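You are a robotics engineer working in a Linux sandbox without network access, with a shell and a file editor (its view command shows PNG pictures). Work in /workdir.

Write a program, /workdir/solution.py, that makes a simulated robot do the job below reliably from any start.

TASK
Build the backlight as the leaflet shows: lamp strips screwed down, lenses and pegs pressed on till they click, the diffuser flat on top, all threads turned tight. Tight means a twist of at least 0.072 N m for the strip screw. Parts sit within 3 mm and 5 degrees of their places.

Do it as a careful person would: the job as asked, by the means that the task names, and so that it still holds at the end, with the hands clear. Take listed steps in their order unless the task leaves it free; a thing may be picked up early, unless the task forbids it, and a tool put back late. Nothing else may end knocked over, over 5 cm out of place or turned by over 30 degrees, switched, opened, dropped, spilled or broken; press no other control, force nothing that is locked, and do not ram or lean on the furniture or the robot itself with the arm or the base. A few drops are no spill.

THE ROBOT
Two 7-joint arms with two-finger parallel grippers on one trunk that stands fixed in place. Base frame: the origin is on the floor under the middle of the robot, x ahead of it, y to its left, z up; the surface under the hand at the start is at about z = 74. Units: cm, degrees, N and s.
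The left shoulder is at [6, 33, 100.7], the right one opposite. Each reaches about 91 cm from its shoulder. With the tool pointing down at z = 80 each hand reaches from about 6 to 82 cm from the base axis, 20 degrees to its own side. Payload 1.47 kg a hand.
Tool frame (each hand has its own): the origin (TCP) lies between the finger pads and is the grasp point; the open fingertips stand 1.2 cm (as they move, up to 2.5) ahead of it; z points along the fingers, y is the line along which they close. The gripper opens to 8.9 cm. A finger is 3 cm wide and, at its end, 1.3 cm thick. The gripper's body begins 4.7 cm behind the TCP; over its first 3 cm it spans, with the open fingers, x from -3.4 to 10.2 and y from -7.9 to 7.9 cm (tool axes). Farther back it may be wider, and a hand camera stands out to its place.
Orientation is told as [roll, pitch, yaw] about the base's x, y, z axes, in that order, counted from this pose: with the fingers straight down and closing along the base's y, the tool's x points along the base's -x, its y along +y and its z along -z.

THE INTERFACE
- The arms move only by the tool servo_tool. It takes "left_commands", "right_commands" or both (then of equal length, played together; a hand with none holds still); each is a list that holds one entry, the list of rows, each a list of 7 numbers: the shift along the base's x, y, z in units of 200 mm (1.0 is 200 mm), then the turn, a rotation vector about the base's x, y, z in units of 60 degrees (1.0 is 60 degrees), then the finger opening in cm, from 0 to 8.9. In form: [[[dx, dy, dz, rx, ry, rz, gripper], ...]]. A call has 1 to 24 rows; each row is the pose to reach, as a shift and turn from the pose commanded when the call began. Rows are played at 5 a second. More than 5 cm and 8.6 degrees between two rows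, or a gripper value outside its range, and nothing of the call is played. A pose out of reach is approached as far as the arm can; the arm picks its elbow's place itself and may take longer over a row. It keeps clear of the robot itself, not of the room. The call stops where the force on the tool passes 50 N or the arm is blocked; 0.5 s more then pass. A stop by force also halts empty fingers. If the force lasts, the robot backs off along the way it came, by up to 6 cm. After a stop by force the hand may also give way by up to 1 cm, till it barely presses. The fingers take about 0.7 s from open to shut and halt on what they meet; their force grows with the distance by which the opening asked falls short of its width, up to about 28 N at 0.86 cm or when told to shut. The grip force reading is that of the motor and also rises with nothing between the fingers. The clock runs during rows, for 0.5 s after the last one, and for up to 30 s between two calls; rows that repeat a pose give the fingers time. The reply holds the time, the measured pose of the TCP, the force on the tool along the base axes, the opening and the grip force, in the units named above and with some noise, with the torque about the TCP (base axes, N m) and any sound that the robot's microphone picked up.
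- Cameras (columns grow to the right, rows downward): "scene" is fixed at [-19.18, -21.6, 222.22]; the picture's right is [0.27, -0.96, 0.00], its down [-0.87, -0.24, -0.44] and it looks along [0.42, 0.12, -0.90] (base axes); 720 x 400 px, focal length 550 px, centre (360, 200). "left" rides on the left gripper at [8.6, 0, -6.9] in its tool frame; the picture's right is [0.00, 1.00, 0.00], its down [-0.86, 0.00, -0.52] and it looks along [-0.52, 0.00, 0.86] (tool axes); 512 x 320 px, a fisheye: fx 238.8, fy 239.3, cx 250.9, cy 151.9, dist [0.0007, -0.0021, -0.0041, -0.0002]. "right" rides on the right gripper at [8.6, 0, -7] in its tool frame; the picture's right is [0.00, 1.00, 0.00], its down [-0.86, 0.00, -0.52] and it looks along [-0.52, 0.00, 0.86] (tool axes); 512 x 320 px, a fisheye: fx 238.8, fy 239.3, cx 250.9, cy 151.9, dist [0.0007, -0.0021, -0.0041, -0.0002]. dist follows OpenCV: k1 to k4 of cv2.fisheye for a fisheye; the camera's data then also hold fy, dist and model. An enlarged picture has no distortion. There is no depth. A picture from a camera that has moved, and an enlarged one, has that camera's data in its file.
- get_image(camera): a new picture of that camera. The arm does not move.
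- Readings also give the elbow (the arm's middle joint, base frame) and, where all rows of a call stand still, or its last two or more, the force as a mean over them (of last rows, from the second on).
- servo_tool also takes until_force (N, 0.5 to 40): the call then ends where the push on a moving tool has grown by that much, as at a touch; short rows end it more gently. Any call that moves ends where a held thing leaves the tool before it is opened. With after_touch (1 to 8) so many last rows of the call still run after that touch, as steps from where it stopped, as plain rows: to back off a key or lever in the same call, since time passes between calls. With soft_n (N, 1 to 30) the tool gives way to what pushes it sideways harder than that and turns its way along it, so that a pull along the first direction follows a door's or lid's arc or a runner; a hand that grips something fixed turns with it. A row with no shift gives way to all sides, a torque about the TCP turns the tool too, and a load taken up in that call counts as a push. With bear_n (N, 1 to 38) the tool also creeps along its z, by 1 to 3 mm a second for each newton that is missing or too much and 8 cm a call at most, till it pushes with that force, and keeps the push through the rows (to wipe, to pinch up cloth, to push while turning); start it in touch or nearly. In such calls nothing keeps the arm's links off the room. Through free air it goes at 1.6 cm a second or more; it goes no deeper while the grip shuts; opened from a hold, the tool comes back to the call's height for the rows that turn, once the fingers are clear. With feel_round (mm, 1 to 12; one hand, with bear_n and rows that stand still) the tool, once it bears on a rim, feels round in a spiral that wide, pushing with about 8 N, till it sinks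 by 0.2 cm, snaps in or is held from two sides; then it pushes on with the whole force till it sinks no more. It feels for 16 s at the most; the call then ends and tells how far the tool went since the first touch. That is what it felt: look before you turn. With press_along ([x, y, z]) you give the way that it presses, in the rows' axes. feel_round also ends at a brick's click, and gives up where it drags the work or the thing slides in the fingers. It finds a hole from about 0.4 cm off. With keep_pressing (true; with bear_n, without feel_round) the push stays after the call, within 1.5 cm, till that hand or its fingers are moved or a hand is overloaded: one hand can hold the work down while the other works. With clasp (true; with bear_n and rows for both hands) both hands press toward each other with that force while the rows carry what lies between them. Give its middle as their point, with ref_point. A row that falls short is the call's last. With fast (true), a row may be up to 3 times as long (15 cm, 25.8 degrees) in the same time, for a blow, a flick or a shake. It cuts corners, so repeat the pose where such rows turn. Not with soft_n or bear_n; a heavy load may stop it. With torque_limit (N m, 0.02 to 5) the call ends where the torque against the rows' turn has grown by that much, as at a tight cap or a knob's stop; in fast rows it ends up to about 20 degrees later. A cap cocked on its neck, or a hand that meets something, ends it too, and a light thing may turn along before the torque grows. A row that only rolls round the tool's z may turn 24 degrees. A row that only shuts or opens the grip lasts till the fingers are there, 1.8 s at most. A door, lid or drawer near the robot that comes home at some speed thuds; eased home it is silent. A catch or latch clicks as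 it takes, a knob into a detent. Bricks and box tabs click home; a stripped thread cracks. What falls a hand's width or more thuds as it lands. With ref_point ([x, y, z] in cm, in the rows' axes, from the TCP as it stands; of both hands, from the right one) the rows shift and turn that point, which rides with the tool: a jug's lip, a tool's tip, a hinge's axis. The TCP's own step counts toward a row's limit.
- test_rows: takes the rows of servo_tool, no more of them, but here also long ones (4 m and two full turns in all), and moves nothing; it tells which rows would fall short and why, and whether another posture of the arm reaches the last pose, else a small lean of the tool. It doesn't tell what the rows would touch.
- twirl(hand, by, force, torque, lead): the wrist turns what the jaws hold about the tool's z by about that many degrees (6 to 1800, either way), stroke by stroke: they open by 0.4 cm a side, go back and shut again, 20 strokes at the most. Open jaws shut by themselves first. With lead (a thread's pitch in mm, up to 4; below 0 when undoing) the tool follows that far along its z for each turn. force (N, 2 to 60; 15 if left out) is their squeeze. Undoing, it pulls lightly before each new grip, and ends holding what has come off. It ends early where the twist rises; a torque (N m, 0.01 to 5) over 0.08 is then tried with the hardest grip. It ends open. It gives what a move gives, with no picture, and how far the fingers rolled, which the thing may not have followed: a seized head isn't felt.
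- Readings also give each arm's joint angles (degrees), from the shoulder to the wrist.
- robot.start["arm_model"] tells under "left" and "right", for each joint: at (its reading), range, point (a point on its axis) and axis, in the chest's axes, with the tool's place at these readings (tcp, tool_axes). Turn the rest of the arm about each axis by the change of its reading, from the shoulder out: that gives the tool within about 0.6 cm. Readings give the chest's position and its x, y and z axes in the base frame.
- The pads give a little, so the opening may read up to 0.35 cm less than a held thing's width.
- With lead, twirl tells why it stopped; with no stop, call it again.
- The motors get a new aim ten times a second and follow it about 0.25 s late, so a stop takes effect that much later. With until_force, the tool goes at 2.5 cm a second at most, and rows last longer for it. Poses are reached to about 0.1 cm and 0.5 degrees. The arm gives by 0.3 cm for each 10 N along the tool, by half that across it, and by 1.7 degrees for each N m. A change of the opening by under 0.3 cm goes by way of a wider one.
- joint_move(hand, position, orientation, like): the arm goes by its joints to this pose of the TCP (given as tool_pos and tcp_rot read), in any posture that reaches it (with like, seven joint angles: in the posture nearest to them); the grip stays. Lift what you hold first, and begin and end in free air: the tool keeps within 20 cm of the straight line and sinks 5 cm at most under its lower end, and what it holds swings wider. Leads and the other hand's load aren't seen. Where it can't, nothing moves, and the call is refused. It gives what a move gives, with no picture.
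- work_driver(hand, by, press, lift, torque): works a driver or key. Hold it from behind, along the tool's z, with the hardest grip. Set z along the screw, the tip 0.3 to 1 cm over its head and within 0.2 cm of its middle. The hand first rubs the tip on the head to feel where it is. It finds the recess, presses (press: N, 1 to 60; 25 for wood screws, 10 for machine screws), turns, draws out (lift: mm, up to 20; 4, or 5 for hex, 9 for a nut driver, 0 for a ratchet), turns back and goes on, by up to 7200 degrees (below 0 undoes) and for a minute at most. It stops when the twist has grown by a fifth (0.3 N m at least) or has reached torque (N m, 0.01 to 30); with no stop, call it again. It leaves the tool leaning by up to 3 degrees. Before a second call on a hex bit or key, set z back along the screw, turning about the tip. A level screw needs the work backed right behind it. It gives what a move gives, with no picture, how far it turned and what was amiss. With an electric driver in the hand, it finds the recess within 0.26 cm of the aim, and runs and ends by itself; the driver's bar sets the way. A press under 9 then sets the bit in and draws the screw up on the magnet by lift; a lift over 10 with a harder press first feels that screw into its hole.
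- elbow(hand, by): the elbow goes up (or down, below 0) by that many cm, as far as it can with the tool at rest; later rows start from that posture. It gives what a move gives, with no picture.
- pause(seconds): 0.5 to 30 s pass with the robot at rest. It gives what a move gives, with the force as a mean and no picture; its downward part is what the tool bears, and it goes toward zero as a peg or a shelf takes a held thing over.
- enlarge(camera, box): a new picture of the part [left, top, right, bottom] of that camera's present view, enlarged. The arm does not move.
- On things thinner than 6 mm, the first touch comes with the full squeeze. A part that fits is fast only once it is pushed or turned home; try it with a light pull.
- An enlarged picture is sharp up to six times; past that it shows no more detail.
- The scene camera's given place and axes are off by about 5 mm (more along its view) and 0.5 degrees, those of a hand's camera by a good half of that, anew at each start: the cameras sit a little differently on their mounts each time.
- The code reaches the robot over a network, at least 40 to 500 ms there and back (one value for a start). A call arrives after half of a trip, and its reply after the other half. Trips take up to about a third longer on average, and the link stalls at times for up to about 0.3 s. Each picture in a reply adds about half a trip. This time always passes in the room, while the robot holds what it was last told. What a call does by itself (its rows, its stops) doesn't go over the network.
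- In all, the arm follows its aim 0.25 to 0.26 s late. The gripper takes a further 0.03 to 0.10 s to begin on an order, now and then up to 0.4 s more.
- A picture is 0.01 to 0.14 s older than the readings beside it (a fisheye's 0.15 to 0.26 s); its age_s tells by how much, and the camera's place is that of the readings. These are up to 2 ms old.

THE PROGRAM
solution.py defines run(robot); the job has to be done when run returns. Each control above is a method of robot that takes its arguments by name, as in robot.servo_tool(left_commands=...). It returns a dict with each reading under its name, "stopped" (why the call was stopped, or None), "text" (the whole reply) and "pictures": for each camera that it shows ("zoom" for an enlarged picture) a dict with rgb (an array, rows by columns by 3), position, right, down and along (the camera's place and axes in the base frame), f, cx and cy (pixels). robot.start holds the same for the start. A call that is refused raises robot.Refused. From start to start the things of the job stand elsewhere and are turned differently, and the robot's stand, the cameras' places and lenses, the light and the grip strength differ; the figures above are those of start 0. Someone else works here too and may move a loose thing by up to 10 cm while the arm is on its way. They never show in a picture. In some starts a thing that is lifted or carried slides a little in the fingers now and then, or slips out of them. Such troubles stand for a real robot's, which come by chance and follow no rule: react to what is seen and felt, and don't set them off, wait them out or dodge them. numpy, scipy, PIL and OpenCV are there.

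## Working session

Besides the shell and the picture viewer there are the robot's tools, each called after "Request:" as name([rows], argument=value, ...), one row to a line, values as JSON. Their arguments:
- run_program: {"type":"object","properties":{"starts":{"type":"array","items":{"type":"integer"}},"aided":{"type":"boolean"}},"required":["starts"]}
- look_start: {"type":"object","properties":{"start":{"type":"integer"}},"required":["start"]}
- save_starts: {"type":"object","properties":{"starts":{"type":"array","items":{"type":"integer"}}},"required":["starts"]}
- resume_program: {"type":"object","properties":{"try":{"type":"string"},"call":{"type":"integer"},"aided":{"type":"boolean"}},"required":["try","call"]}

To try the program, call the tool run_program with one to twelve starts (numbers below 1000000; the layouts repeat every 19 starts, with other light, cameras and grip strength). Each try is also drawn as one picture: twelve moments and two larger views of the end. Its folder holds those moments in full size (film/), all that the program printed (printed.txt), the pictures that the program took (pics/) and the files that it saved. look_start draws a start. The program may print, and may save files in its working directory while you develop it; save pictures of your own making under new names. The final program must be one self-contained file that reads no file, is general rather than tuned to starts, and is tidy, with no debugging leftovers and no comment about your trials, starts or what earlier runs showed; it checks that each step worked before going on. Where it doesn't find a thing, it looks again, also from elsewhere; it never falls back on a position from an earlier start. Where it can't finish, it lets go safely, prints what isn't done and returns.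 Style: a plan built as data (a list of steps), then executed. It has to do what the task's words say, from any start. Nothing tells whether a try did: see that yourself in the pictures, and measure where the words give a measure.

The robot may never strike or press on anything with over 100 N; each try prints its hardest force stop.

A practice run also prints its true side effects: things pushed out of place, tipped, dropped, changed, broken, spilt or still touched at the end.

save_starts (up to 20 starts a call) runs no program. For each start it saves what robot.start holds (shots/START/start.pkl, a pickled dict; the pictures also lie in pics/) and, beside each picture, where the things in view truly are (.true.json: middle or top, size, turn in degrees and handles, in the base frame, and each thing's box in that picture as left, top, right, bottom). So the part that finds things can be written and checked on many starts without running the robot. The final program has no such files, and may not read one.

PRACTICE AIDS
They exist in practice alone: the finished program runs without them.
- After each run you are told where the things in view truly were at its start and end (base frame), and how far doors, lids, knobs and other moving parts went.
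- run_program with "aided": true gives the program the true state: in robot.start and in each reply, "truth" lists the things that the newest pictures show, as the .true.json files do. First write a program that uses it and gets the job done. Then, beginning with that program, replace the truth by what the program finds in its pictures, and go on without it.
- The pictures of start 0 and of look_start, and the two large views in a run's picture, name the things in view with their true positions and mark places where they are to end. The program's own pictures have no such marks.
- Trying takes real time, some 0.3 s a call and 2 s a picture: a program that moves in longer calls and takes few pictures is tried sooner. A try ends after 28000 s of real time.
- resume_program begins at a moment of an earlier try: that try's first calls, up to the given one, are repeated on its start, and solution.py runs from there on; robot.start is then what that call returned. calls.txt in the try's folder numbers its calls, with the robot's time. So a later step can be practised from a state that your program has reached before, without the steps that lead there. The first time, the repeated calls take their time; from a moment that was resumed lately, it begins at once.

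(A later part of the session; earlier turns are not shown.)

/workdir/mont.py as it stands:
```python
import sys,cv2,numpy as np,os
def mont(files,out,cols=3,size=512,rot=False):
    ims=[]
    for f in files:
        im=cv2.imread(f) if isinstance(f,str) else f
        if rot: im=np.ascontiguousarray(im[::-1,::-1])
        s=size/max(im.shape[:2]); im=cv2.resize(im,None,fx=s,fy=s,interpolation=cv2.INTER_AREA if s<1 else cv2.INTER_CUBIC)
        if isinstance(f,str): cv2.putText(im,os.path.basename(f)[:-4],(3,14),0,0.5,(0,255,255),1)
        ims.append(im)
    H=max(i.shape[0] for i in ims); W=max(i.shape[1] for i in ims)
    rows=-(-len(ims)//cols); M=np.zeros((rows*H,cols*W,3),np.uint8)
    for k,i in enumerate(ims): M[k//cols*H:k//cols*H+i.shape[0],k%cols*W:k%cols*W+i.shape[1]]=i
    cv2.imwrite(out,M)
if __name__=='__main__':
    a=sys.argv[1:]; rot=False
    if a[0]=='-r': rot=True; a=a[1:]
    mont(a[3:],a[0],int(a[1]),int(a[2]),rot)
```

View /workdir/tmp/a.png

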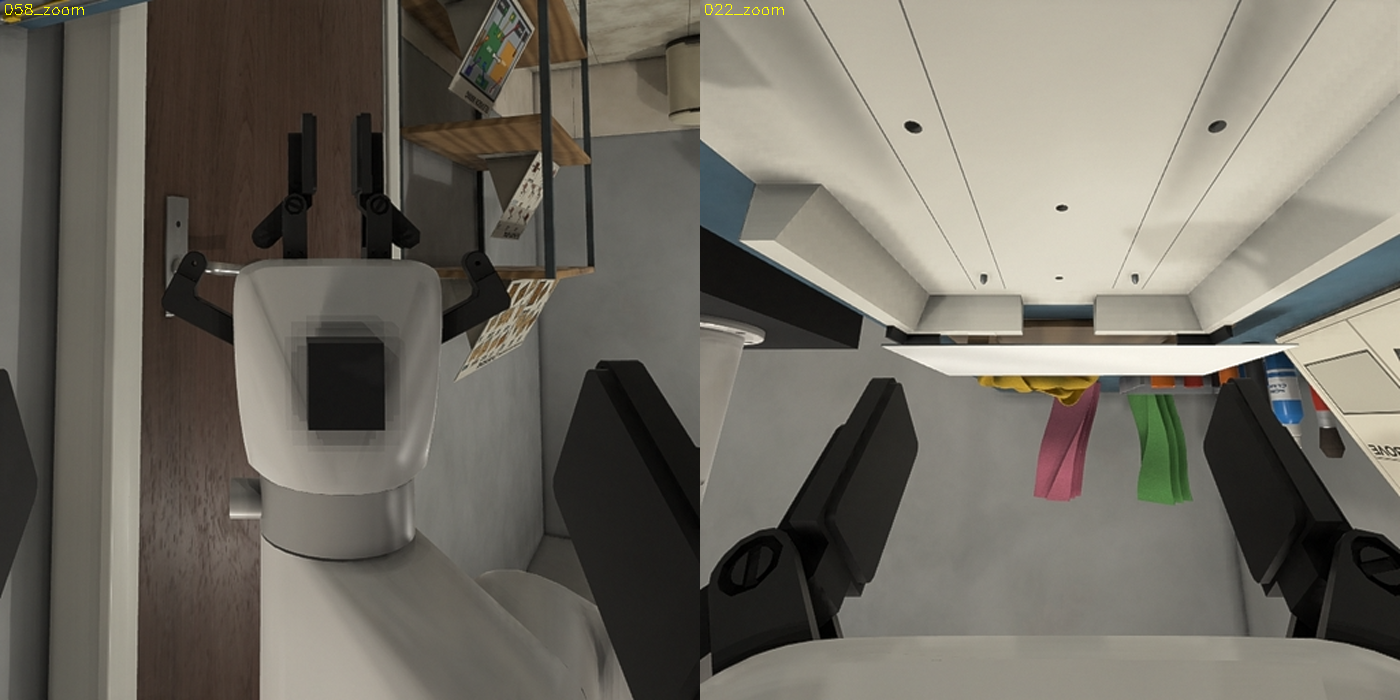

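```bash
mkdir -p /workdir/src; cd /workdir; cat > src/core0.py <<'EOF'
import pickle, time
import numpy as np, cv2
from scipy.spatial.transform import Rotation
from scipy.optimize import least_squares
DOWN=np.diag([-1.,1.,-1.]); UP=np.array([0,0,1.])
OUT=open('out.txt','w',buffering=1)
def log(*a): print(*[np.round(x,2).tolist() if isinstance(x,(np.ndarray,float)) else x for x in a],file=OUT)
def axes(rpy): return Rotation.from_euler('xyz',rpy,degrees=True).as_matrix()@DOWN
def unit(v): return v/np.linalg.norm(v)
def wrap(a): return (a+180)%360-180
def tip_length(w): return 5.5*np.sqrt(1-((w-1.8)/11)**2)-3.0
class View:
    def __init__(s,pic,fix=np.zeros(6)):
        s.pic=pic; s.rgb=pic.get('rgb'); C=np.c_[pic['right'],pic['down'],pic['along']]
        s.origin=pic['position']+C@fix[:3]; s.axes=C@Rotation.from_rotvec(fix[3:],degrees=True).as_matrix()
    def project(s,P):
        x,y,z=np.moveaxis((np.asarray(P)-s.origin)@s.axes,-1,0); p=s.pic
        if p.get('model')=='fisheye':
            r=np.hypot(x,y)+1e-9; t=np.arctan2(r,z); k=t*np.polyval([*p['dist'][::-1],1],t*t)/r
            return np.stack([p['cx']+p['f']*k*x,p['cy']+p['fy']*k*y],-1)
        return np.stack([p['cx']+p['f']*x/z,p['cy']+p['f']*y/z],-1)
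class Arm:
    def __init__(s,robot,side):
        s.robot=robot; s.side=side; s.shoulder=np.array([6,33. if side=='left' else -33.,100.7]); s.fix=np.zeros(6); s.shots=[]
        s.read(robot.start); s.aim=s.pos.copy(); s.aim_rpy=s.rpy.copy(); s.grip=8.9 if s.opening>8.5 else s.opening
        pic=robot.start['pictures'][side] if side in robot.start['pictures'] else robot.get_image(camera=side)['pictures'][side]
        R=axes(s.rpy)
        s.mount=View(dict(pic,position=(pic['position']-s.pos)@R,**{k:pic[k]@R for k in('right','down','along')}))
    def azimuth(s,p): return np.degrees(np.arctan2(p[1]-s.shoulder[1],p[0]-s.shoulder[0]))
    def read(s,r):
        s.reply=r; g=lambda k:np.array(r[f'{s.side}_{k}'],float)
        s.pos,s.rpy,s.force,s.opening,s.joints=g('tool_pos'),g('tcp_rot'),g('contact_force'),float(g('opening')),g('joint angles')
        near=s.azimuth(s.pos)-180+s.joints[6]*(1 if s.side=='left' else -1)
        s.rpy[2]=near+wrap(s.rpy[2]-near)
        return r
    def sync(s,r):
        s.read(r); s.aim=s.pos.copy(); s.aim_rpy=s.rpy.copy(); return r
    def rows(s,stops,step=4.8,hold=1):
        poses=[]; a=np.r_[s.aim,s.aim_rpy,s.grip]
        for b in stops:
            n=int(max(1,np.ceil(np.linalg.norm((b-a)[:3])/step),np.ceil(np.abs((b-a)[3:6]).sum()/8.4)))
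            poses+=[np.r_[(a+(b-a)*(i+1)/n)[:6],b[6]] for i in range(n)]; a=b
        return poses+[a]*hold
    def play(s,poses,**kw):
        for k in range(0,len(poses),20):
            part=poses[k:k+20] if len(poses)-k>24 else poses[k:]
            rows=[[*((q[:3]-s.aim)/20),*(Rotation.from_matrix(axes(q[3:6])@axes(s.aim_rpy).T).as_rotvec(degrees=True)/60),q[6]] for q in part]
            r=s.read(s.robot.servo_tool(**{s.side+'_commands':[np.array(rows).tolist()]},**kw))
            s.aim,s.aim_rpy,s.grip=part[-1][:3].copy(),part[-1][3:6].copy(),part[-1][6]
            if r['stopped'] or set(kw)-{'until_force'}: s.sync(r)
            if r['stopped'] or len(poses)-k<=24: return r
    def pose(s,pos=None,rpy=None,grip=None):
        pos=s.aim if pos is None else np.array(pos,float)
        if rpy is None: rpy=s.aim_rpy
        else:
            rpy=np.array(rpy,float); mid=s.azimuth(pos)-180; rpy[2]=mid+wrap(rpy[2]-mid)
        return np.r_[pos,rpy,s.grip if grip is None else grip]
    def move(s,pos=None,rpy=None,grip=None,step=4.8,hold=1,**kw):
        return s.play(s.rows([s.pose(pos,rpy,grip)],step,hold),**kw)
    def shift(s,d,**kw): return s.move(s.aim+d,**kw)
    def settle(s,pos,tol=0.05,tries=5,w=(1,1,0.5)):
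        for k in range(tries):
            e=np.array(pos)-s.pos
            if np.linalg.norm(e*w)<tol: break
            s.shift(e*0.6,hold=0)
        log('  settle',k,np.array(pos)-s.pos)
    def zoom(s,P,size,tag=''):
        R=axes(s.rpy); c=(np.array(P)-s.pos)@R
        u,v=s.mount.project(c); half=max(14,0.5*size*239/np.linalg.norm(c-s.mount.origin))
        box=np.clip([u-half,v-half,u+half,v+half],0,[512,320,512,320])
        pic=s.robot.enlarge(camera=s.side,box=[int(round(x)) for x in box])['pictures']['zoom']
        s.shots.append(dict(tag=tag,pic=pic,pos=s.pos.copy(),rpy=s.rpy.copy(),P=np.array(P),side=s.side,opening=s.opening))
        return View(pic,s.fix)
    def say(s,t):
        extra=[l for l in s.reply['text'].split('\n') if not l.startswith(('left','right','chest','time'))]
        log(t,s.reply.get('time'),s.pos,s.rpy,'F',s.force,'M',s.reply[s.side+'_moment'],'w',s.opening,s.reply[s.side+'_grip_force'],s.reply['stopped'],extra)
def save(*arms): pickle.dump([x for a in arms for x in a.shots],open('shots.pkl','wb'))
EOF
cat > src/e1.py <<'EOF'
def run(robot):
    L,R=Arm(robot,'left'),Arm(robot,'right')
    R.move([35,-50,100],[0,0,-90]); C=np.array([42.33,-6.05,0])
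    for y,v in((32.3,4.5),(35.7,-4.5)):
        L.move([44.8,y,84],[0,0,-180],2.7)
        L.move([44.8,y,78.8]); L.settle([44.8,y,78.8])
        L.move([44.8,y,77.85],step=0.5,until_force=5); L.say('down')
        L.move(grip=1.0,hold=2); L.say('grip'); p=L.pos.copy()
        L.shift([0,0,6]); L.say('up'); L.zoom(L.pos-[0,0,2],14,'held')
        T=C+[v+(p[1]-y)*0,-(p[0]-44.8),0]
        L.move(T+[0,0,84],[0,0,-270]); L.move(T+[0,0,78.3]); L.settle(T+[0,0,78.3]); L.say('over'); L.zoom(L.pos-[0,0,2],14,'over')
        L.move(T+[0,0,77.2],step=0.3,until_force=4); L.say('touch')
        L.move(grip=2.7,hold=2); L.say('open')
        L.shift([0,0,8])
        L.zoom(C+[v,12,75],10,'placed')
    save(L,R)
EOF
cat src/core0.py src/e1.py > solution.py
```

```text
(no output)
```

Request:
run_program(starts=[4])

```text
start 4: the program ran to its end; ended at 55 s after 32 calls; force stops 0; side effects: none; picture: runs/008_start4/film.png
truly, at the start (base frame, cm): backlight pan middle [42.3, -6.0, 76.0], turned -90.0 degrees; diffuser plate middle [45.0, -39.0, 77.1], turned -180.0 degrees; lamp strip middle [44.8, 35.7, 76.1], turned 0.0 degrees; lamp strip middle [44.8, 32.3, 76.1], turned 0.0 degrees; lamp lens middle [57.6, 30.3, 74.8], turned 156.0 degrees; lamp lens middle [27.9, 3.4, 74.4], turned 29.0 degrees; lamp lens middle [43.6, 23.0, 74.8], turned 2.0 degrees; lamp lens middle [35.8, 27.7, 74.8], turned 19.0 degrees; lamp lens middle [59.5, 5.4, 74.4], turned -29.0 degrees; lamp lens middle [43.8, 27.1, 74.8], turned 162.0 degrees; lamp lens middle [40.3, 23.5, 74.8], turned 90.0 degrees; lamp lens middle [41.2, 40.8, 74.4], turned -108.0 degrees; support peg middle [60.0, 15.4, 76.2], turned -9.0 degrees; support peg middle [62.8, 29.3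, 75.4], turned 51.0 degrees; support peg middle [30.4, 16.8, 75.8], turned 127.0 degrees; support peg middle [56.9, 9.4, 75.4], turned 91.0 degrees
truly, at the end (base frame, cm): backlight pan middle [42.3, -6.0, 76.0], turned -90.0 degrees; diffuser plate middle [45.0, -39.0, 77.1], turned -180.0 degrees; lamp strip middle [37.8, -6.0, 75.4], turned -90.0 degrees; lamp strip middle [46.8, -6.0, 75.4], turned -90.0 degrees; lamp lens middle [57.6, 30.3, 74.8], turned 156.0 degrees; lamp lens middle [27.9, 3.4, 74.4], turned 29.0 degrees; lamp lens middle [43.6, 23.0, 74.8], turned 2.0 degrees; lamp lens middle [35.8, 27.7, 74.8], turned 19.0 degrees; lamp lens middle [59.5, 5.4, 74.4], turned -29.0 degrees; lamp lens middle [43.8, 27.1, 74.8], turned 162.0 degrees; lamp lens middle [40.3, 23.5, 74.8], turned 90.0 degrees; lamp lens middle [41.2, 40.8, 74.4], turned -108.0 degrees; support peg middle [60.0, 15.4, 76.2], turned -9.0 degrees; support peg middle [62.8, 29.3, 75.4], turned 51.0 degrees; support peg middle [30.4, 16.8, 75.8], turned 127.0 degrees; support peg middle [56.9, 9.4, 75.4], turned 91.0 degrees
```

```bash
cd /workdir; cat > last.sh <<'EOF'
#!/bin/bash
# show the newest run's log and a montage of its zooms
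d=$(ls -dt /workdir/runs/*/ | head -1); echo $d; cat $d/out.txt | cut -c1-${W:-420}; tail -n 12 $d/printed.txt
cd $d/pics; ls *zoom.png >/dev/null 2>&1 && python3 /workdir/mont.py /workdir/tmp/a.png ${1:-4} ${2:-380} $(ls *zoom.png | tail -${3:-12})
EOF
chmod +x last.sh; ./last.sh 3 420
```

```text
/workdir/runs/008_start4/
  settle 1 [0.02, -0.02, -0.07]
down 13.0 [44.84, 32.29, 77.89] [-0.2, -0.1, -179.9] F [0.0, -0.6, 1.4] M [0.02, -0.02, 0.02] w 2.69 0.3 None []
grip 14.9 [44.84, 32.3, 77.87] [-0.2, -0.1, -179.9] F [-0.5, -0.3, 2.2] M [0.0, -0.03, 0.03] w 1.82 20.8 None []
up 16.4 [44.81, 32.28, 83.75] [-0.2, -0.1, -179.9] F [0.9, -0.3, 0.3] M [0.0, -0.01, 0.01] w 1.82 20.9 None []
  settle 1 [-0.03, -0.0, 0.02]
over 22.9 [46.86, -6.09, 78.28] [-0.1, 0.2, -269.9] F [0.3, -0.9, -0.4] M [0.0, 0.05, -0.02] w 1.82 21.4 None []
touch 25.4 [46.86, -6.08, 77.55] [-0.1, 0.1, -269.9] F [-0.7, 0.8, 1.1] M [0.05, 0.04, 0.01] w 1.82 21.0 stopped in row 5 (left hand): the force on the tool changed by as much as was asked; the commanded pose now lies on the row's line, as far along as the tool got ["stopped in row 5 (left hand): the force on the tool changed by as much as was asked; the commanded pose now lies on the row's line, as far along as the 
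open 27.3 [46.86, -6.08, 77.55] [-0.1, 0.1, -269.9] F [-0.1, 0.3, -0.2] M [0.01, 0.03, -0.01] w 2.71 0.1 None []
  settle 1 [0.04, -0.02, 0.01]
down 37.1 [44.82, 35.67, 77.9] [-0.1, 0.0, -180.1] F [0.3, -0.6, -0.8] M [-0.03, 0.0, 0.02] w 2.71 0.0 None []
grip 38.8 [44.84, 35.67, 77.93] [-0.1, 0.1, -180.1] F [0.0, 0.1, 0.5] M [0.0, -0.03, 0.0] w 1.78 19.6 None []
up 40.4 [44.81, 35.81, 83.88] [-0.1, 0.0, -180.1] F [0.0, -0.9, 0.3] M [-0.01, -0.02, -0.02] w 1.78 19.8 None []
  settle 2 [0.03, -0.03, 0.02]
over 48.0 [37.8, -6.06, 78.28] [0.1, 0.0, -269.7] F [0.4, 0.6, 0.0] M [0.03, 0.02, 0.02] w 1.78 19.9 None []
touch 50.5 [37.85, -6.11, 77.63] [0.1, 0.1, -269.8] F [0.2, 0.0, 0.0] M [0.0, 0.0, -0.02] w 1.78 19.8 stopped in row 5 (left hand): the force on the tool changed by as much as was asked; the commanded pose now lies on the row's line, as far along as the tool got ["stopped in row 5 (left hand): the force on the tool changed by as much as was asked; the commanded pose now lies on the row's line, as far along as the too
open 52.2 [37.85, -6.11, 77.63] [0.1, 0.1, -269.8] F [0.6, 0.0, -0.2] M [-0.01, -0.01, -0.02] w 2.72 0.1 None []
```

View /workdir/tmp/a.png

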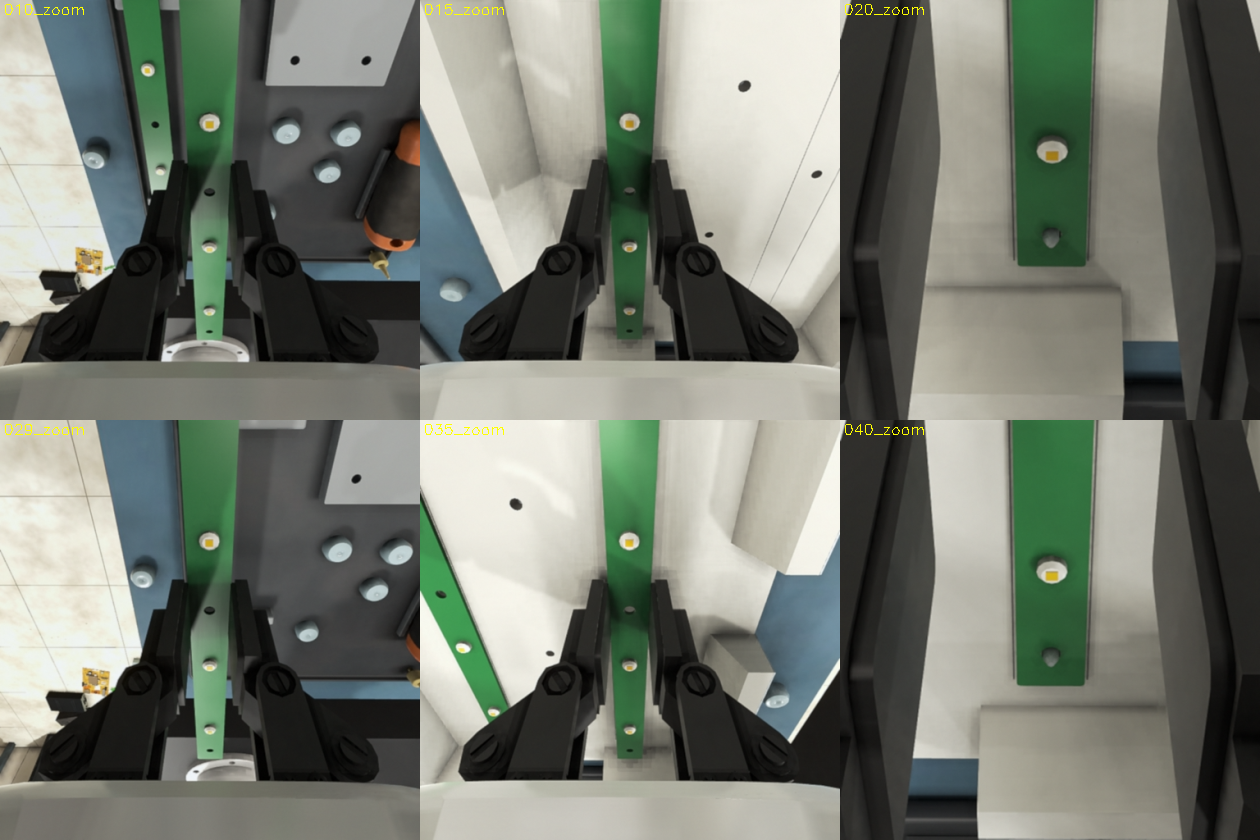

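```bash
cd /workdir; tail -2 runs/008_start4/calls.txt; python3 - <<'EOF'
s=open('src/core0.py').read()
s=s.replace("s.reply['stopped'],extra)","bool(s.reply['stopped']),[e[:260] for e in extra if 'changed by as much' not in e],'rt',time.time()-T0)")
s=s.replace("OUT=open","T0=time.time()\nOUT=open")
open('src/core0.py','w').write(s)
EOF
cat > src/e2.py <<'EOF'
def run(robot):
    L,R=Arm(robot,'left'),Arm(robot,'right'); C=np.array([42.33,-6.05,0]); L.fix=np.array([-0.023,0.038,0.5,-0.023,-0.036,0.047])
    S=np.array([59.2,12.2,0])
    L.say('start')
    L.move(S+[0,0,84],[0,0,-117],2.2); L.say('above')
    L.move(S+[0,0,78.2]); L.settle(S+[0,0,78.2]); L.zoom(S+[0,0,75],4,'screw'); L.say('zoomed')
    L.move(S+[0,0,77.4],step=0.5,until_force=5); L.settle(S+[0,0,77.4]); L.say('down')
    L.move(grip=1.3); L.move(grip=0.3,hold=2); L.say('grip'); d=(S-L.pos)@axes(L.rpy); L.zoom(S+[0,0,75],4,'screw')
    L.shift([0,0,6]); L.say('up'); L.zoom(L.pos-[0,0,2.5],4,'held')
    T=C+[4.5,0,0]-axes([0,0,-90])@[d[0],0,0]
    L.move(T+[0,0,84],[0,0,-90]); L.move(T+[0,0,78.65]); L.settle(T+[0,0,78.65]); L.say('over'); L.zoom(L.pos-[0,0,3],4,'over')
    L.move(T+[0,0,77.4],step=0.2,until_force=3); L.say('touch'); L.zoom(L.pos-[0,0,3],4,'touch')
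    for k in range(3):
        L.sync(robot.twirl(hand='left',by=720,force=20,torque=0.1,lead=0.7)); L.say('twirl'); L.zoom(L.pos-[0,0,3],4,'twirl')
    save(L,R)
EOF
cat src/core0.py src/e2.py > solution.py
```

```text
31 53.8 s servo_tool
32 54.1 s enlarge
```

Request:
resume_program(try="runs/008_start4", call=32)

```text
start 4: the program ran to its end; ended at 98 s after 33 calls; force stops 0; side effects: none; picture: runs/009_start4/film.png
truly, at the start (base frame, cm): backlight pan middle [42.3, -6.0, 76.0], turned -90.0 degrees; diffuser plate middle [45.0, -39.0, 77.1], turned -180.0 degrees; lamp strip middle [44.8, 35.7, 76.1], turned 0.0 degrees; lamp strip middle [44.8, 32.3, 76.1], turned 0.0 degrees; lamp lens middle [57.6, 30.3, 74.8], turned 156.0 degrees; lamp lens middle [27.9, 3.4, 74.4], turned 29.0 degrees; lamp lens middle [43.6, 23.0, 74.8], turned 2.0 degrees; lamp lens middle [35.8, 27.7, 74.8], turned 19.0 degrees; lamp lens middle [59.5, 5.4, 74.4], turned -29.0 degrees; lamp lens middle [43.8, 27.1, 74.8], turned 162.0 degrees; lamp lens middle [40.3, 23.5, 74.8], turned 90.0 degrees; lamp lens middle [41.2, 40.8, 74.4], turned -108.0 degrees; support peg middle [60.0, 15.4, 76.2], turned -9.0 degrees; support peg middle [62.8, 29.3, 75.4], turned 51.0 degrees; support peg middle [30.4, 16.8, 75.8], turned 127.0 degrees; support peg middle [56.9, 9.4, 75.4], turned 91.0 degrees
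truly, at the end (base frame, cm): backlight pan middle [42.3, -6.0, 76.0], turned -90.0 degrees; diffuser plate middle [45.0, -39.0, 77.1], turned -180.0 degrees; lamp strip middle [37.8, -6.0, 75.4], turned -90.0 degrees; lamp strip middle [46.8, -6.0, 75.4], turned -90.0 degrees; strip screw middle [64.7, 24.6, 75.3], turned -156.0 degrees; lamp lens middle [27.9, 3.4, 74.4], turned 29.0 degrees; lamp lens middle [43.6, 23.0, 74.8], turned 2.0 degrees; lamp lens middle [35.8, 27.7, 74.8], turned 19.0 degrees; lamp lens middle [59.5, 5.4, 74.4], turned -29.0 degrees; lamp lens middle [43.8, 27.1, 74.8], turned 162.0 degrees; lamp lens middle [41.2, 40.8, 74.4], turned -108.0 degrees; support peg middle [60.0, 15.4, 76.2], turned -9.0 degrees; support peg middle [56.9, 9.4, 75.4], turned 91.0 degrees; cross screwdriver middle [44.8, 18.3, 75.9], turned 0.0 degrees; orange plug middle [67.8, 8.4, 74.8], turned -90.0 degrees; red plug middle [67.8, 11.9, 74.8], turned -90.0 degrees
```

```bash
cd /workdir; W=700 ./last.sh 4 380
```

```text
/workdir/runs/009_start4/
start 52.5 [37.97, -6.23, 85.83] [0.1, 0.2, -270.0] F [0.4, -0.7, 0.2] M [0.03, -0.01, 0.0] w 2.71 0.0 False ['5.12 times; it has an f, cx and cy of its own'] rt 106.33
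above 58.9 [58.95, 12.42, 83.97] [0.0, -0.5, -117.3] F [0.0, 0.2, 0.6] M [0.0, 0.03, 0.01] w 2.19 0.0 False [] rt 113.21
  settle 4 [-0.05, 0.05, -0.01]
zoomed 66.4 [59.25, 12.15, 78.21] [0.0, -0.5, -116.9] F [-0.1, 0.0, 0.1] M [-0.01, -0.01, -0.01] w 2.19 0.1 False [] rt 128.71
  settle 2 [0.02, 0.03, -0.05]
down 70.8 [59.18, 12.17, 77.45] [0.0, -0.5, -116.9] F [0.6, 0.1, 1.0] M [-0.02, -0.02, -0.04] w 2.19 0.1 False [] rt 136.02
grip 74.1 [59.21, 12.16, 77.55] [0.1, -0.4, -116.9] F [0.9, -0.1, 2.6] M [0.03, 0.0, -0.02] w 0.15 0.2 False [] rt 140.75
up 76.2 [59.02, 12.25, 83.45] [0.0, -0.5, -116.9] F [0.5, -0.1, 0.1] M [0.01, 0.0, 0.0] w 0.25 0.0 False [] rt 146.49
  settle 4 [0.01, 0.03, -0.05]
over 85.1 [46.82, -6.65, 78.7] [0.0, -0.2, -90.2] F [0.3, -0.3, 0.7] M [-0.01, 0.01, -0.03] w 0.25 0.1 False [] rt 163.06
touch 88.3 [46.65, -6.44, 77.58] [0.0, -0.2, -90.2] F [0.1, 0.9, 0.3] M [-0.01, 0.02, 0.02] w 0.25 0.1 True [] rt 168.19
twirl 91.3 [46.64, -6.45, 77.58] [0.0, -0.2, -90.2] F [-0.2, -0.1, 0.0] M [0.01, 0.01, 0.01] w 0.01 22.6 True ['fingers rolled: 0.0', 'strokes: 0', 'stopped: the jaws are shut, and hold nothing'] rt 175.95
twirl 94.5 [46.64, -6.45, 77.58] [0.0, -0.2, -90.2] F [0.2, -0.3, 0.6] M [0.04, 0.02, 0.0] w 0.01 22.7 True ['fingers rolled: 0.0', 'strokes: 0', 'stopped: the jaws are shut, and hold nothing'] rt 181.29
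twirl 97.5 [46.64, -6.45, 77.58] [0.0, -0.2, -90.2] F [-0.2, 0.1, -0.2] M [0.01, 0.0, -0.04] w 0.01 22.5 True ['fingers rolled: 0.0', 'strokes: 0', 'stopped: the jaws are shut, and hold nothing'] rt 188.7
```

View /workdir/tmp/a.png

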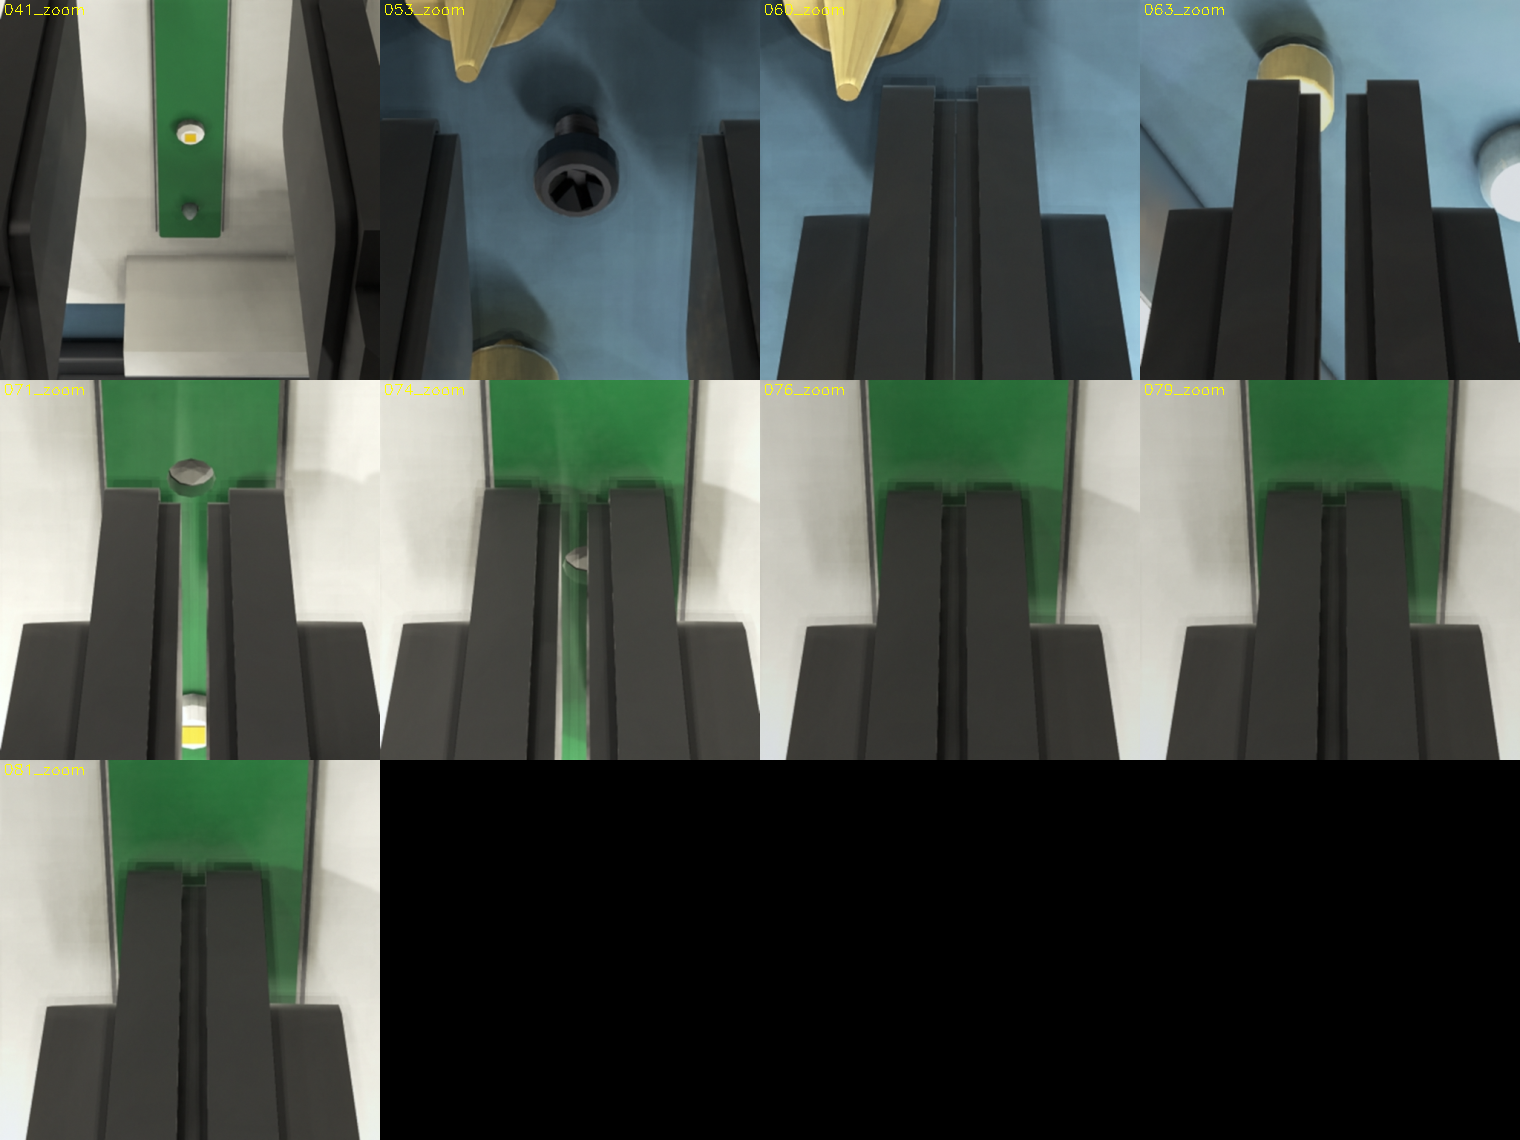

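```bash
cd /workdir; python3 - <<'EOF'
s=open('src/core0.py').read()
s=s.replace("    def say(s,t):","""    def peer(s,P,dist,yaw,lean=0,**kw):
        rpy=[0,19-lean,yaw]; R=axes(rpy); d=R@unit(s.mount.axes@[0,-0.21,1])
        return s.move(np.array(P)-d*dist-R@s.mount.origin,rpy,**kw)
    def say(s,t):""")
s=s.replace("pic=s.robot.enlarge(camera=s.side,box=[int(round(x)) for x in box])['pictures']['zoom']","r=s.robot.enlarge(camera=s.side,box=[int(round(x)) for x in box]); pic=r['pictures']['zoom']")
s=s.replace("opening=s.opening))","opening=s.opening,truth=r.get('truth')))")
open('src/core0.py','w').write(s)
EOF
cat > src/e3.py <<'EOF'
def run(robot):
    L,R=Arm(robot,'left'),Arm(robot,'right')
    L.move([38,45,100],[0,0,-90]); L.say('park')
    R.peer([42,-14,74],36,-120,hold=2); R.say('over')
    r=robot.get_image(camera='right'); R.shots.append(dict(tag='fish',pic=r['pictures']['right'],truth=r.get('truth')))
    for a,pts in((R,[(33,-10,-90),(59,-10,-180),(59,-33,-180),(33,-33,-90)]),(L,[(33,36,-90),(59,36,-180),(59,13,-180),(33,13,-180)])):
        for x,y,yaw in pts:
            a.peer([x,y,74],32,yaw,hold=2); a.say('view'); log(a.joints); a.zoom([x,y,74],27,'survey')
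        if a is R: R.move([38,-45,100],[0,0,-90])
    save(L,R)
EOF
cat src/core0.py src/e3.py > solution.py
```

```text
(no output)
```

Request:
run_program(starts=[0,1,2,3,5,6], aided=true)

```text
start 0: the program ran to its end; ended at 30 s after 20 calls; force stops 0; side effects: none; picture: runs/010_start0/film.png
truly, at the start (base frame, cm): backlight pan middle [37.3, -11.0, 76.0], turned -90.0 degrees; diffuser plate middle [38.9, -43.9, 77.1], turned 172.0 degrees; lamp strip middle [39.8, 30.7, 76.1], turned 0.0 degrees; lamp strip middle [39.8, 27.3, 76.1], turned 0.0 degrees; strip screw middle [28.8, 34.3, 74.5], turned -133.0 degrees; strip screw middle [26.6, 12.7, 74.9], turned 28.0 degrees; lamp lens middle [49.5, 34.4, 74.4], turned 59.0 degrees; lamp lens middle [23.0, -7.0, 74.4], turned -157.0 degrees; lamp lens middle [43.4, 34.0, 74.4], turned -55.0 degrees; lamp lens middle [45.9, 9.3, 74.4], turned -82.0 degrees; lamp lens middle [31.5, 23.8, 74.8], turned 164.0 degrees; lamp lens middle [22.7, 0.4, 74.4], turned 117.0 degrees; lamp lens middle [22.4, 18.4, 74.4], turned -49.0 degrees; lamp lens middle [54.0, -2.3, 74.4], turned 121.0 degrees; support peg middle [58.5, 6.6, 75.4], turned -50.0 degrees; support peg middle [56.8, 29.6, 75.4], turned 64.0 degrees
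truly, at the end (base frame, cm): backlight pan middle [37.3, -11.0, 76.0], turned -90.0 degrees; diffuser plate middle [38.9, -43.9, 77.1], turned 172.0 degrees; lamp strip middle [39.8, 30.7, 76.1], turned 0.0 degrees; lamp strip middle [39.8, 27.3, 76.1], turned 0.0 degrees; strip screw middle [28.8, 34.3, 74.5], turned -133.0 degrees; strip screw middle [26.6, 12.7, 74.9], turned 28.0 degrees; lamp lens middle [49.5, 34.4, 74.4], turned 59.0 degrees; lamp lens middle [23.0, -7.0, 74.4], turned -157.0 degrees; lamp lens middle [43.4, 34.0, 74.4], turned -55.0 degrees; lamp lens middle [45.9, 9.3, 74.4], turned -82.0 degrees; lamp lens middle [31.5, 23.8, 74.8], turned 164.0 degrees; lamp lens middle [22.7, 0.4, 74.4], turned 117.0 degrees; lamp lens middle [22.4, 18.4, 74.4], turned -49.0 degrees; lamp lens middle [54.0, -2.3, 74.4], turned 121.0 degrees; support peg middle [58.5, 6.6, 75.4], turned -50.0 degrees; support peg middle [56.8, 29.6, 75.4], turned 64.0 degrees

start 1: the program ran to its end; ended at 30 s after 20 calls; force stops 0; side effects: none; picture: runs/010_start1/film.png
truly, at the start (base frame, cm): backlight pan middle [39.3, -5.4, 76.0], turned -92.0 degrees; diffuser plate middle [42.7, -38.1, 77.1], turned -177.0 degrees; lamp strip middle [44.8, 35.7, 76.1], turned 0.0 degrees; lamp strip middle [44.8, 32.3, 76.1], turned 0.0 degrees; strip screw middle [56.2, 0.3, 74.5], turned -38.0 degrees; lamp lens middle [42.9, 28.9, 74.8], turned 131.0 degrees; lamp lens middle [57.9, 6.5, 74.4], turned 131.0 degrees; lamp lens middle [50.9, 41.0, 74.4], turned -19.0 degrees; lamp lens middle [56.9, 11.2, 74.4], turned -135.0 degrees; lamp lens middle [61.8, 30.5, 74.4], turned -32.0 degrees; lamp lens middle [27.5, 34.0, 74.4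], turned -130.0 degrees; lamp lens middle [62.8, 26.0, 74.4], turned -67.0 degrees; lamp lens middle [57.8, 39.6, 74.4], turned 11.0 degrees; support peg middle [46.3, 41.0, 75.4], turned -58.0 degrees; support peg middle [32.0, 39.7, 75.4], turned 138.0 degrees; support peg middle [42.4, 24.2, 75.8], turned 96.0 degrees
truly, at the end (base frame, cm): backlight pan middle [39.3, -5.4, 76.0], turned -92.0 degrees; diffuser plate middle [42.7, -38.1, 77.1], turned -177.0 degrees; lamp strip middle [44.8, 35.7, 76.1], turned 0.0 degrees; lamp strip middle [44.8, 32.3, 76.1], turned 0.0 degrees; strip screw middle [56.2, 0.3, 74.5], turned -38.0 degrees; lamp lens middle [42.9, 28.9, 74.8], turned 131.0 degrees; lamp lens middle [57.9, 6.5, 74.4], turned 131.0 degrees; lamp lens middle [50.9, 41.0, 74.4], turned -19.0 degrees; lamp lens middle [56.9, 11.2, 74.4], turned -135.0 degrees; lamp lens middle [61.8, 30.5, 74.4], turned -32.0 degrees; lamp lens middle [27.5, 34.0, 74.4], turned -130.0 degrees; lamp lens middle [62.8, 26.0, 74.4], turned -67.0 degrees; lamp lens middle [57.8, 39.6, 74.4], turned 11.0 degrees; support peg middle [46.3, 41.0, 75.4], turned -58.0 degrees; support peg middle [32.0, 39.7, 75.4], turned 138.0 degrees; support peg middle [42.4, 24.2, 75.8], turned 96.0 degrees

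start 2: the program ran to its end; ended at 34 s after 21 calls; force stops 0; side effects: none; picture: runs/010_start2/film.png
truly, at the start (base frame, cm): backlight pan middle [39.0, -15.4, 76.0], turned -95.0 degrees; diffuser plate middle [40.8, -48.0, 77.1], turned -180.0 degrees; lamp strip middle [39.8, 25.7, 76.1], turned 0.0 degrees; lamp strip middle [39.8, 22.3, 76.1], turned 0.0 degrees; strip screw middle [37.6, 12.1, 74.9], turned -92.0 degrees; lamp lens middle [34.6, 29.5, 74.4], turned 29.0 degrees; lamp lens middle [21.9, 2.2, 74.4], turned 93.0 degrees; lamp lens middle [56.7, 10.0, 74.4], turned 69.0 degrees; lamp lens middle [54.8, -6.3, 74.4], turned 103.0 degrees; lamp lens middle [23.2, -1.9, 74.4], turned -164.0 degrees; lamp lens middle [47.5, 31.0, 74.4], turned -47.0 degrees; lamp lens middle [48.0, 19.9, 74.8], turned -157.0 degrees; lamp lens middle [55.4, -19.2, 74.4], turned 132.0 degrees; support peg middle [57.5, 23.9, 75.4], turned -76.0 degrees; support peg middle [22.2, 21.9, 75.4], turned -60.0 degrees; support peg middle [57.8, 1.2, 75.4], turned -152.0 degrees
truly, at the end (base frame, cm): backlight pan middle [39.0, -15.4, 76.0], turned -95.0 degrees; diffuser plate middle [40.8, -48.0, 77.1], turned -180.0 degrees; lamp strip middle [39.8, 25.7, 76.1], turned 0.0 degrees; lamp strip middle [39.8, 22.3, 76.1], turned 0.0 degrees; strip screw middle [37.6, 12.1, 74.9], turned -92.0 degrees; lamp lens middle [34.6, 29.5, 74.4], turned 29.0 degrees; lamp lens middle [21.9, 2.2, 74.4], turned 93.0 degrees; lamp lens middle [56.7, 10.0, 74.4], turned 69.0 degrees; lamp lens middle [54.8, -6.3, 74.4], turned 103.0 degrees; lamp lens middle [23.2, -1.9, 74.4], turned -164.0 degrees; lamp lens middle [47.5, 31.0, 74.4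], turned -47.0 degrees; lamp lens middle [48.0, 19.9, 74.8], turned -157.0 degrees; lamp lens middle [55.4, -19.2, 74.4], turned 132.0 degrees; support peg middle [57.5, 23.9, 75.4], turned -76.0 degrees; support peg middle [22.2, 21.9, 75.4], turned -60.0 degrees; support peg middle [57.8, 1.2, 75.4], turned -152.0 degrees

start 3: the program ran to its end; ended at 35 s after 21 calls; force stops 0; side effects: none; picture: runs/010_start3/film.png
truly, at the start (base frame, cm): backlight pan middle [42.4, -9.8, 76.0], turned -89.0 degrees; diffuser plate middle [45.8, -43.0, 77.1], turned -180.0 degrees; lamp strip middle [44.8, 30.7, 76.1], turned 0.0 degrees; lamp strip middle [44.8, 27.3, 76.1], turned 0.0 degrees; strip screw middle [44.0, 19.2, 74.9], turned 173.0 degrees; lamp lens middle [47.8, 33.9, 74.4], turned -156.0 degrees; lamp lens middle [27.8, 31.7, 74.4], turned -126.0 degrees; lamp lens middle [27.7, 13.8, 74.4], turned 124.0 degrees; lamp lens middle [32.3, 22.3, 74.8], turned 16.0 degrees; lamp lens middle [27.6, -8.5, 74.4], turned -159.0 degrees; lamp lens middle [40.7, 24.8, 74.8], turned -90.0 degrees; lamp lens middle [62.1, 18.6, 74.4], turned 152.0 degrees; lamp lens middle [31.4, 12.3, 74.8], turned 172.0 degrees; support peg middle [65.9, 22.1, 75.0], turned 143.0 degrees; support peg middle [59.7, 13.0, 75.8], turned -18.0 degrees; support peg middle [60.0, -6.7, 75.4], turned 149.0 degrees
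truly, at the end (base frame, cm): backlight pan middle [42.4, -9.8, 76.0], turned -89.0 degrees; diffuser plate middle [45.8, -43.0, 77.1], turned -180.0 degrees; lamp strip middle [44.8, 30.7, 76.1], turned 0.0 degrees; lamp strip middle [44.8, 27.3, 76.1], turned 0.0 degrees; strip screw middle [44.0, 19.2, 74.9], turned 173.0 degrees; lamp lens middle [47.8, 33.9, 74.4], turned -156.0 degrees; lamp lens middle [27.8, 31.7, 74.4], turned -126.0 degrees; lamp lens middle [27.7, 13.8, 74.4], turned 124.0 degrees; lamp lens middle [32.3, 22.3, 74.8], turned 16.0 degrees; lamp lens middle [27.6, -8.5, 74.4], turned -159.0 degrees; lamp lens middle [40.7, 24.8, 74.8], turned -90.0 degrees; lamp lens middle [62.1, 18.6, 74.4], turned 152.0 degrees; lamp lens middle [31.4, 12.3, 74.8], turned 172.0 degrees; support peg middle [65.9, 22.1, 75.0], turned 143.0 degrees; support peg middle [59.7, 13.0, 75.8], turned -18.0 degrees; support peg middle [60.0, -6.7, 75.4], turned 149.0 degrees

start 5: the program ran to its end; ended at 42 s after 21 calls; force stops 0; side effects: none; picture: runs/010_start5/film.png
truly, at the start (base frame, cm): backlight pan middle [39.3, -22.5, 76.0], turned -90.0 degrees; diffuser plate middle [44.5, -53.7, 77.1], turned -179.0 degrees; lamp strip middle [44.8, 20.7, 76.1], turned 0.0 degrees; lamp strip middle [44.8, 17.3, 76.1], turned 0.0 degrees; lamp lens middle [62.4, 20.0, 74.4], turned 0.0 degrees; lamp lens middle [49.9, 15.2, 74.8], turned -132.0 degrees; lamp lens middle [27.3, 8.8, 74.4], turned 93.0 degrees; lamp lens middle [41.5, 24.3, 74.4], turned -133.0 degrees; lamp lens middle [57.5, -7.3, 74.4], turned -148.0 degrees; lamp lens middle [61.8, 10.2, 74.4], turned 74.0 degrees; lamp lens middle [58.1, -16.3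, 74.4], turned 66.0 degrees; lamp lens middle [37.8, 8.2, 74.8], turned -134.0 degrees; support peg middle [67.1, 9.1, 75.8], turned 52.0 degrees; support peg middle [35.2, 25.0, 75.4], turned 72.0 degrees; support peg middle [43.0, 11.7, 75.8], turned -133.0 degrees; support peg middle [55.3, -20.0, 75.4], turned -81.0 degrees
truly, at the end (base frame, cm): backlight pan middle [39.3, -22.5, 76.0], turned -90.0 degrees; diffuser plate middle [44.5, -53.7, 77.1], turned -179.0 degrees; lamp strip middle [44.8, 20.7, 76.1], turned 0.0 degrees; lamp strip middle [44.8, 17.3, 76.1], turned 0.0 degrees; strip screw middle [54.1, -25.4, 74.5], turned -170.0 degrees; lamp lens middle [62.4, 20.0, 74.4], turned 0.0 degrees; lamp lens middle [49.9, 15.2, 74.8], turned -132.0 degrees; lamp lens middle [27.3, 8.8, 74.4], turned 93.0 degrees; lamp lens middle [41.5, 24.3, 74.4], turned -133.0 degrees; lamp lens middle [57.5, -7.3, 74.4], turned -148.0 degrees; lamp lens middle [61.8, 10.2, 74.4], turned 74.0 degrees; lamp lens middle [58.1, -16.3, 74.4], turned 66.0 degrees; lamp lens middle [37.8, 8.2, 74.8], turned -134.0 degrees; support peg middle [67.1, 9.1, 75.8], turned 52.0 degrees; support peg middle [35.2, 25.0, 75.4], turned 72.0 degrees; support peg middle [43.0, 11.7, 75.8], turned -133.0 degrees

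start 6: the program ran to its end; ended at 37 s after 21 calls; force stops 0; side effects: none; picture: runs/010_start6/film.png
truly, at the start (base frame, cm): backlight pan middle [47.3, -16.0, 76.0], turned -90.0 degrees; diffuser plate middle [47.5, -48.5, 77.1], turned 174.0 degrees; lamp strip middle [49.8, 25.7, 76.1], turned 0.0 degrees; lamp strip middle [49.8, 22.3, 76.1], turned 0.0 degrees; lamp lens middle [68.5, 9.5, 74.4], turned 134.0 degrees; lamp lens middle [49.5, 13.6, 74.8], turned -73.0 degrees; lamp lens middle [61.9, 1.7, 74.4], turned -124.0 degrees; lamp lens middle [66.2, -6.9, 74.4], turned 35.0 degrees; lamp lens middle [42.0, 13.9, 74.8], turned 67.0 degrees; lamp lens middle [40.0, 29.6, 74.4], turned -72.0 degrees; lamp lens middle [32.9, 1.0, 74.4], turned 17.0 degrees; lamp lens middle [35.1, 18.9, 74.8], turned 91.0 degrees; support peg middle [32.2, -3.5, 75.4], turned -112.0 degrees; support peg middle [65.6, -14.1, 75.4], turned 124.0 degrees; support peg middle [66.5, 15.2, 75.4], turned 124.0 degrees; support peg middle [65.7, -27.7, 75.4], turned 0.0 degrees
truly, at the end (base frame, cm): backlight pan middle [47.3, -16.0, 76.0], turned -90.0 degrees; diffuser plate middle [47.5, -48.5, 77.1], turned 174.0 degrees; lamp strip middle [49.8, 25.7, 76.1], turned 0.0 degrees; lamp strip middle [49.8, 22.3, 76.1], turned 0.0 degrees; lamp lens middle [68.5, 9.5, 74.4], turned 134.0 degrees; lamp lens middle [49.5, 13.6, 74.8], turned -73.0 degrees; lamp lens middle [61.9, 1.7, 74.4], turned -124.0 degrees; lamp lens middle [66.2, -6.9, 74.4], turned 35.0 degrees; lamp lens middle [42.0, 13.9, 74.8], turned 67.0 degrees; lamp lens middle [40.0, 29.6, 74.4], turned -72.0 degrees; lamp lens middle [32.9, 1.0, 74.4], turned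 17.0 degrees; lamp lens middle [35.1, 18.9, 74.8], turned 91.0 degrees; support peg middle [32.2, -3.5, 75.4], turned -112.0 degrees; support peg middle [65.6, -14.1, 75.4], turned 124.0 degrees; support peg middle [66.5, 15.2, 75.4], turned 124.0 degrees; support peg middle [65.7, -27.7, 75.4], turned 0.0 degrees
```

```bash
cd /workdir; ls -lt --time-style=full-iso runs | head -8; W=220 ./last.sh 4 400
```

```text
total 56
drwxr-xr-x 4 agent agent 4096 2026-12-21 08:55:16.853922181 +0000 010_start3
drwxr-xr-x 4 agent agent 4096 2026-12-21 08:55:15.389922181 +0000 010_start6
drwxr-xr-x 4 agent agent 4096 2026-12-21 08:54:55.185922181 +0000 010_start5
drwxr-xr-x 4 agent agent 4096 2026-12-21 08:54:43.097922181 +0000 010_start1
drwxr-xr-x 4 agent agent 4096 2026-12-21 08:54:40.821922181 +0000 010_start2
drwxr-xr-x 4 agent agent 4096 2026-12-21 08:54:37.901922181 +0000 010_start0
drwxr-xr-x 4 agent agent 4096 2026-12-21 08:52:31.585922181 +0000 009_start4
/workdir/runs/010_start3/
park 8.0 [38.1, 44.98, 99.91] [0.1, -0.2, -90.3] F [0.1, -0.6, -0.2] M [0.04, -0.02, -0.03] w 8.9 0.1 False [] rt 8.14
over 12.4 [39.12, -18.9, 100.57] [-0.1, 18.9, -120.0] F [0.1, 0.3, -0.2] M [0.03, -0.01, 0.01] w 8.88 0.1 False [] rt 13.2
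view 14.4 [32.94, -15.77, 96.66] [-0.1, 18.9, -89.9] F [0.3, -0.1, 0.3] M [-0.01, 0.0, 0.0] w 8.88 0.0 False [] rt 17.18
[41.5, -38.6, -17.7, 152.9, 7.2, 56.0, -67.0]
view 17.7 [53.42, -10.13, 96.6] [0.0, 19.0, -179.9] F [-0.1, 0.5, 0.0] M [0.02, 0.0, -0.01] w 8.88 0.0 False [] rt 22.22
[20.9, 0.2, 7.5, 122.6, -13.6, 41.3, 37.3]
view 19.9 [53.28, -33.17, 96.59] [0.0, 18.9, -179.9] F [-0.5, -0.2, -1.0] M [0.01, -0.04, 0.01] w 8.88 0.0 False [] rt 25.5
[9.8, -11.4, -9.8, 135.7, -3.2, 36.6, 2.0]
view 23.3 [33.12, -38.73, 96.52] [-0.2, 18.9, -90.0] F [0.5, 0.5, 0.3] M [0.01, -0.01, 0.03] w 8.88 0.0 False [] rt 31.07
[22.3, -44.4, -40.3, 147.4, -8.6, 72.7, -95.4]
view 26.6 [33.0, 30.25, 96.26] [0.0, 19.0, -89.8] F [0.5, -0.6, -0.4] M [0.0, 0.0, 0.02] w 8.9 0.1 False [] rt 35.67
[-8.5, -39.9, 24.8, 150.4, -3.3, 70.5, 101.9]
view 30.0 [53.28, 36.06, 96.56] [0.1, 19.1, -179.8] F [-0.3, -0.8, 0.2] M [0.02, -0.01, -0.03] w 8.9 0.0 False [] rt 41.04
[6.1, -11.2, -10.0, 135.6, -1.0, 36.4, -3.1]
view 32.1 [52.97, 12.86, 96.59] [0.1, 19.1, -179.8] F [0.1, 0.1, -0.6] M [0.02, 0.03, 0.01] w 8.9 0.0 False [] rt 44.6
[15.0, -3.1, 10.6, 126.5, -11.8, 39.8, 33.8]
view 34.5 [27.24, 13.01, 96.56] [0.1, 19.1, -179.8] F [-0.5, 0.3, 0.2] M [0.01, -0.03, 0.03] w 8.9 0.0 False [] rt 48.74
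[32.5, -50.7, 19.0, 160.2, 1.1, 55.4, 46.2]
```

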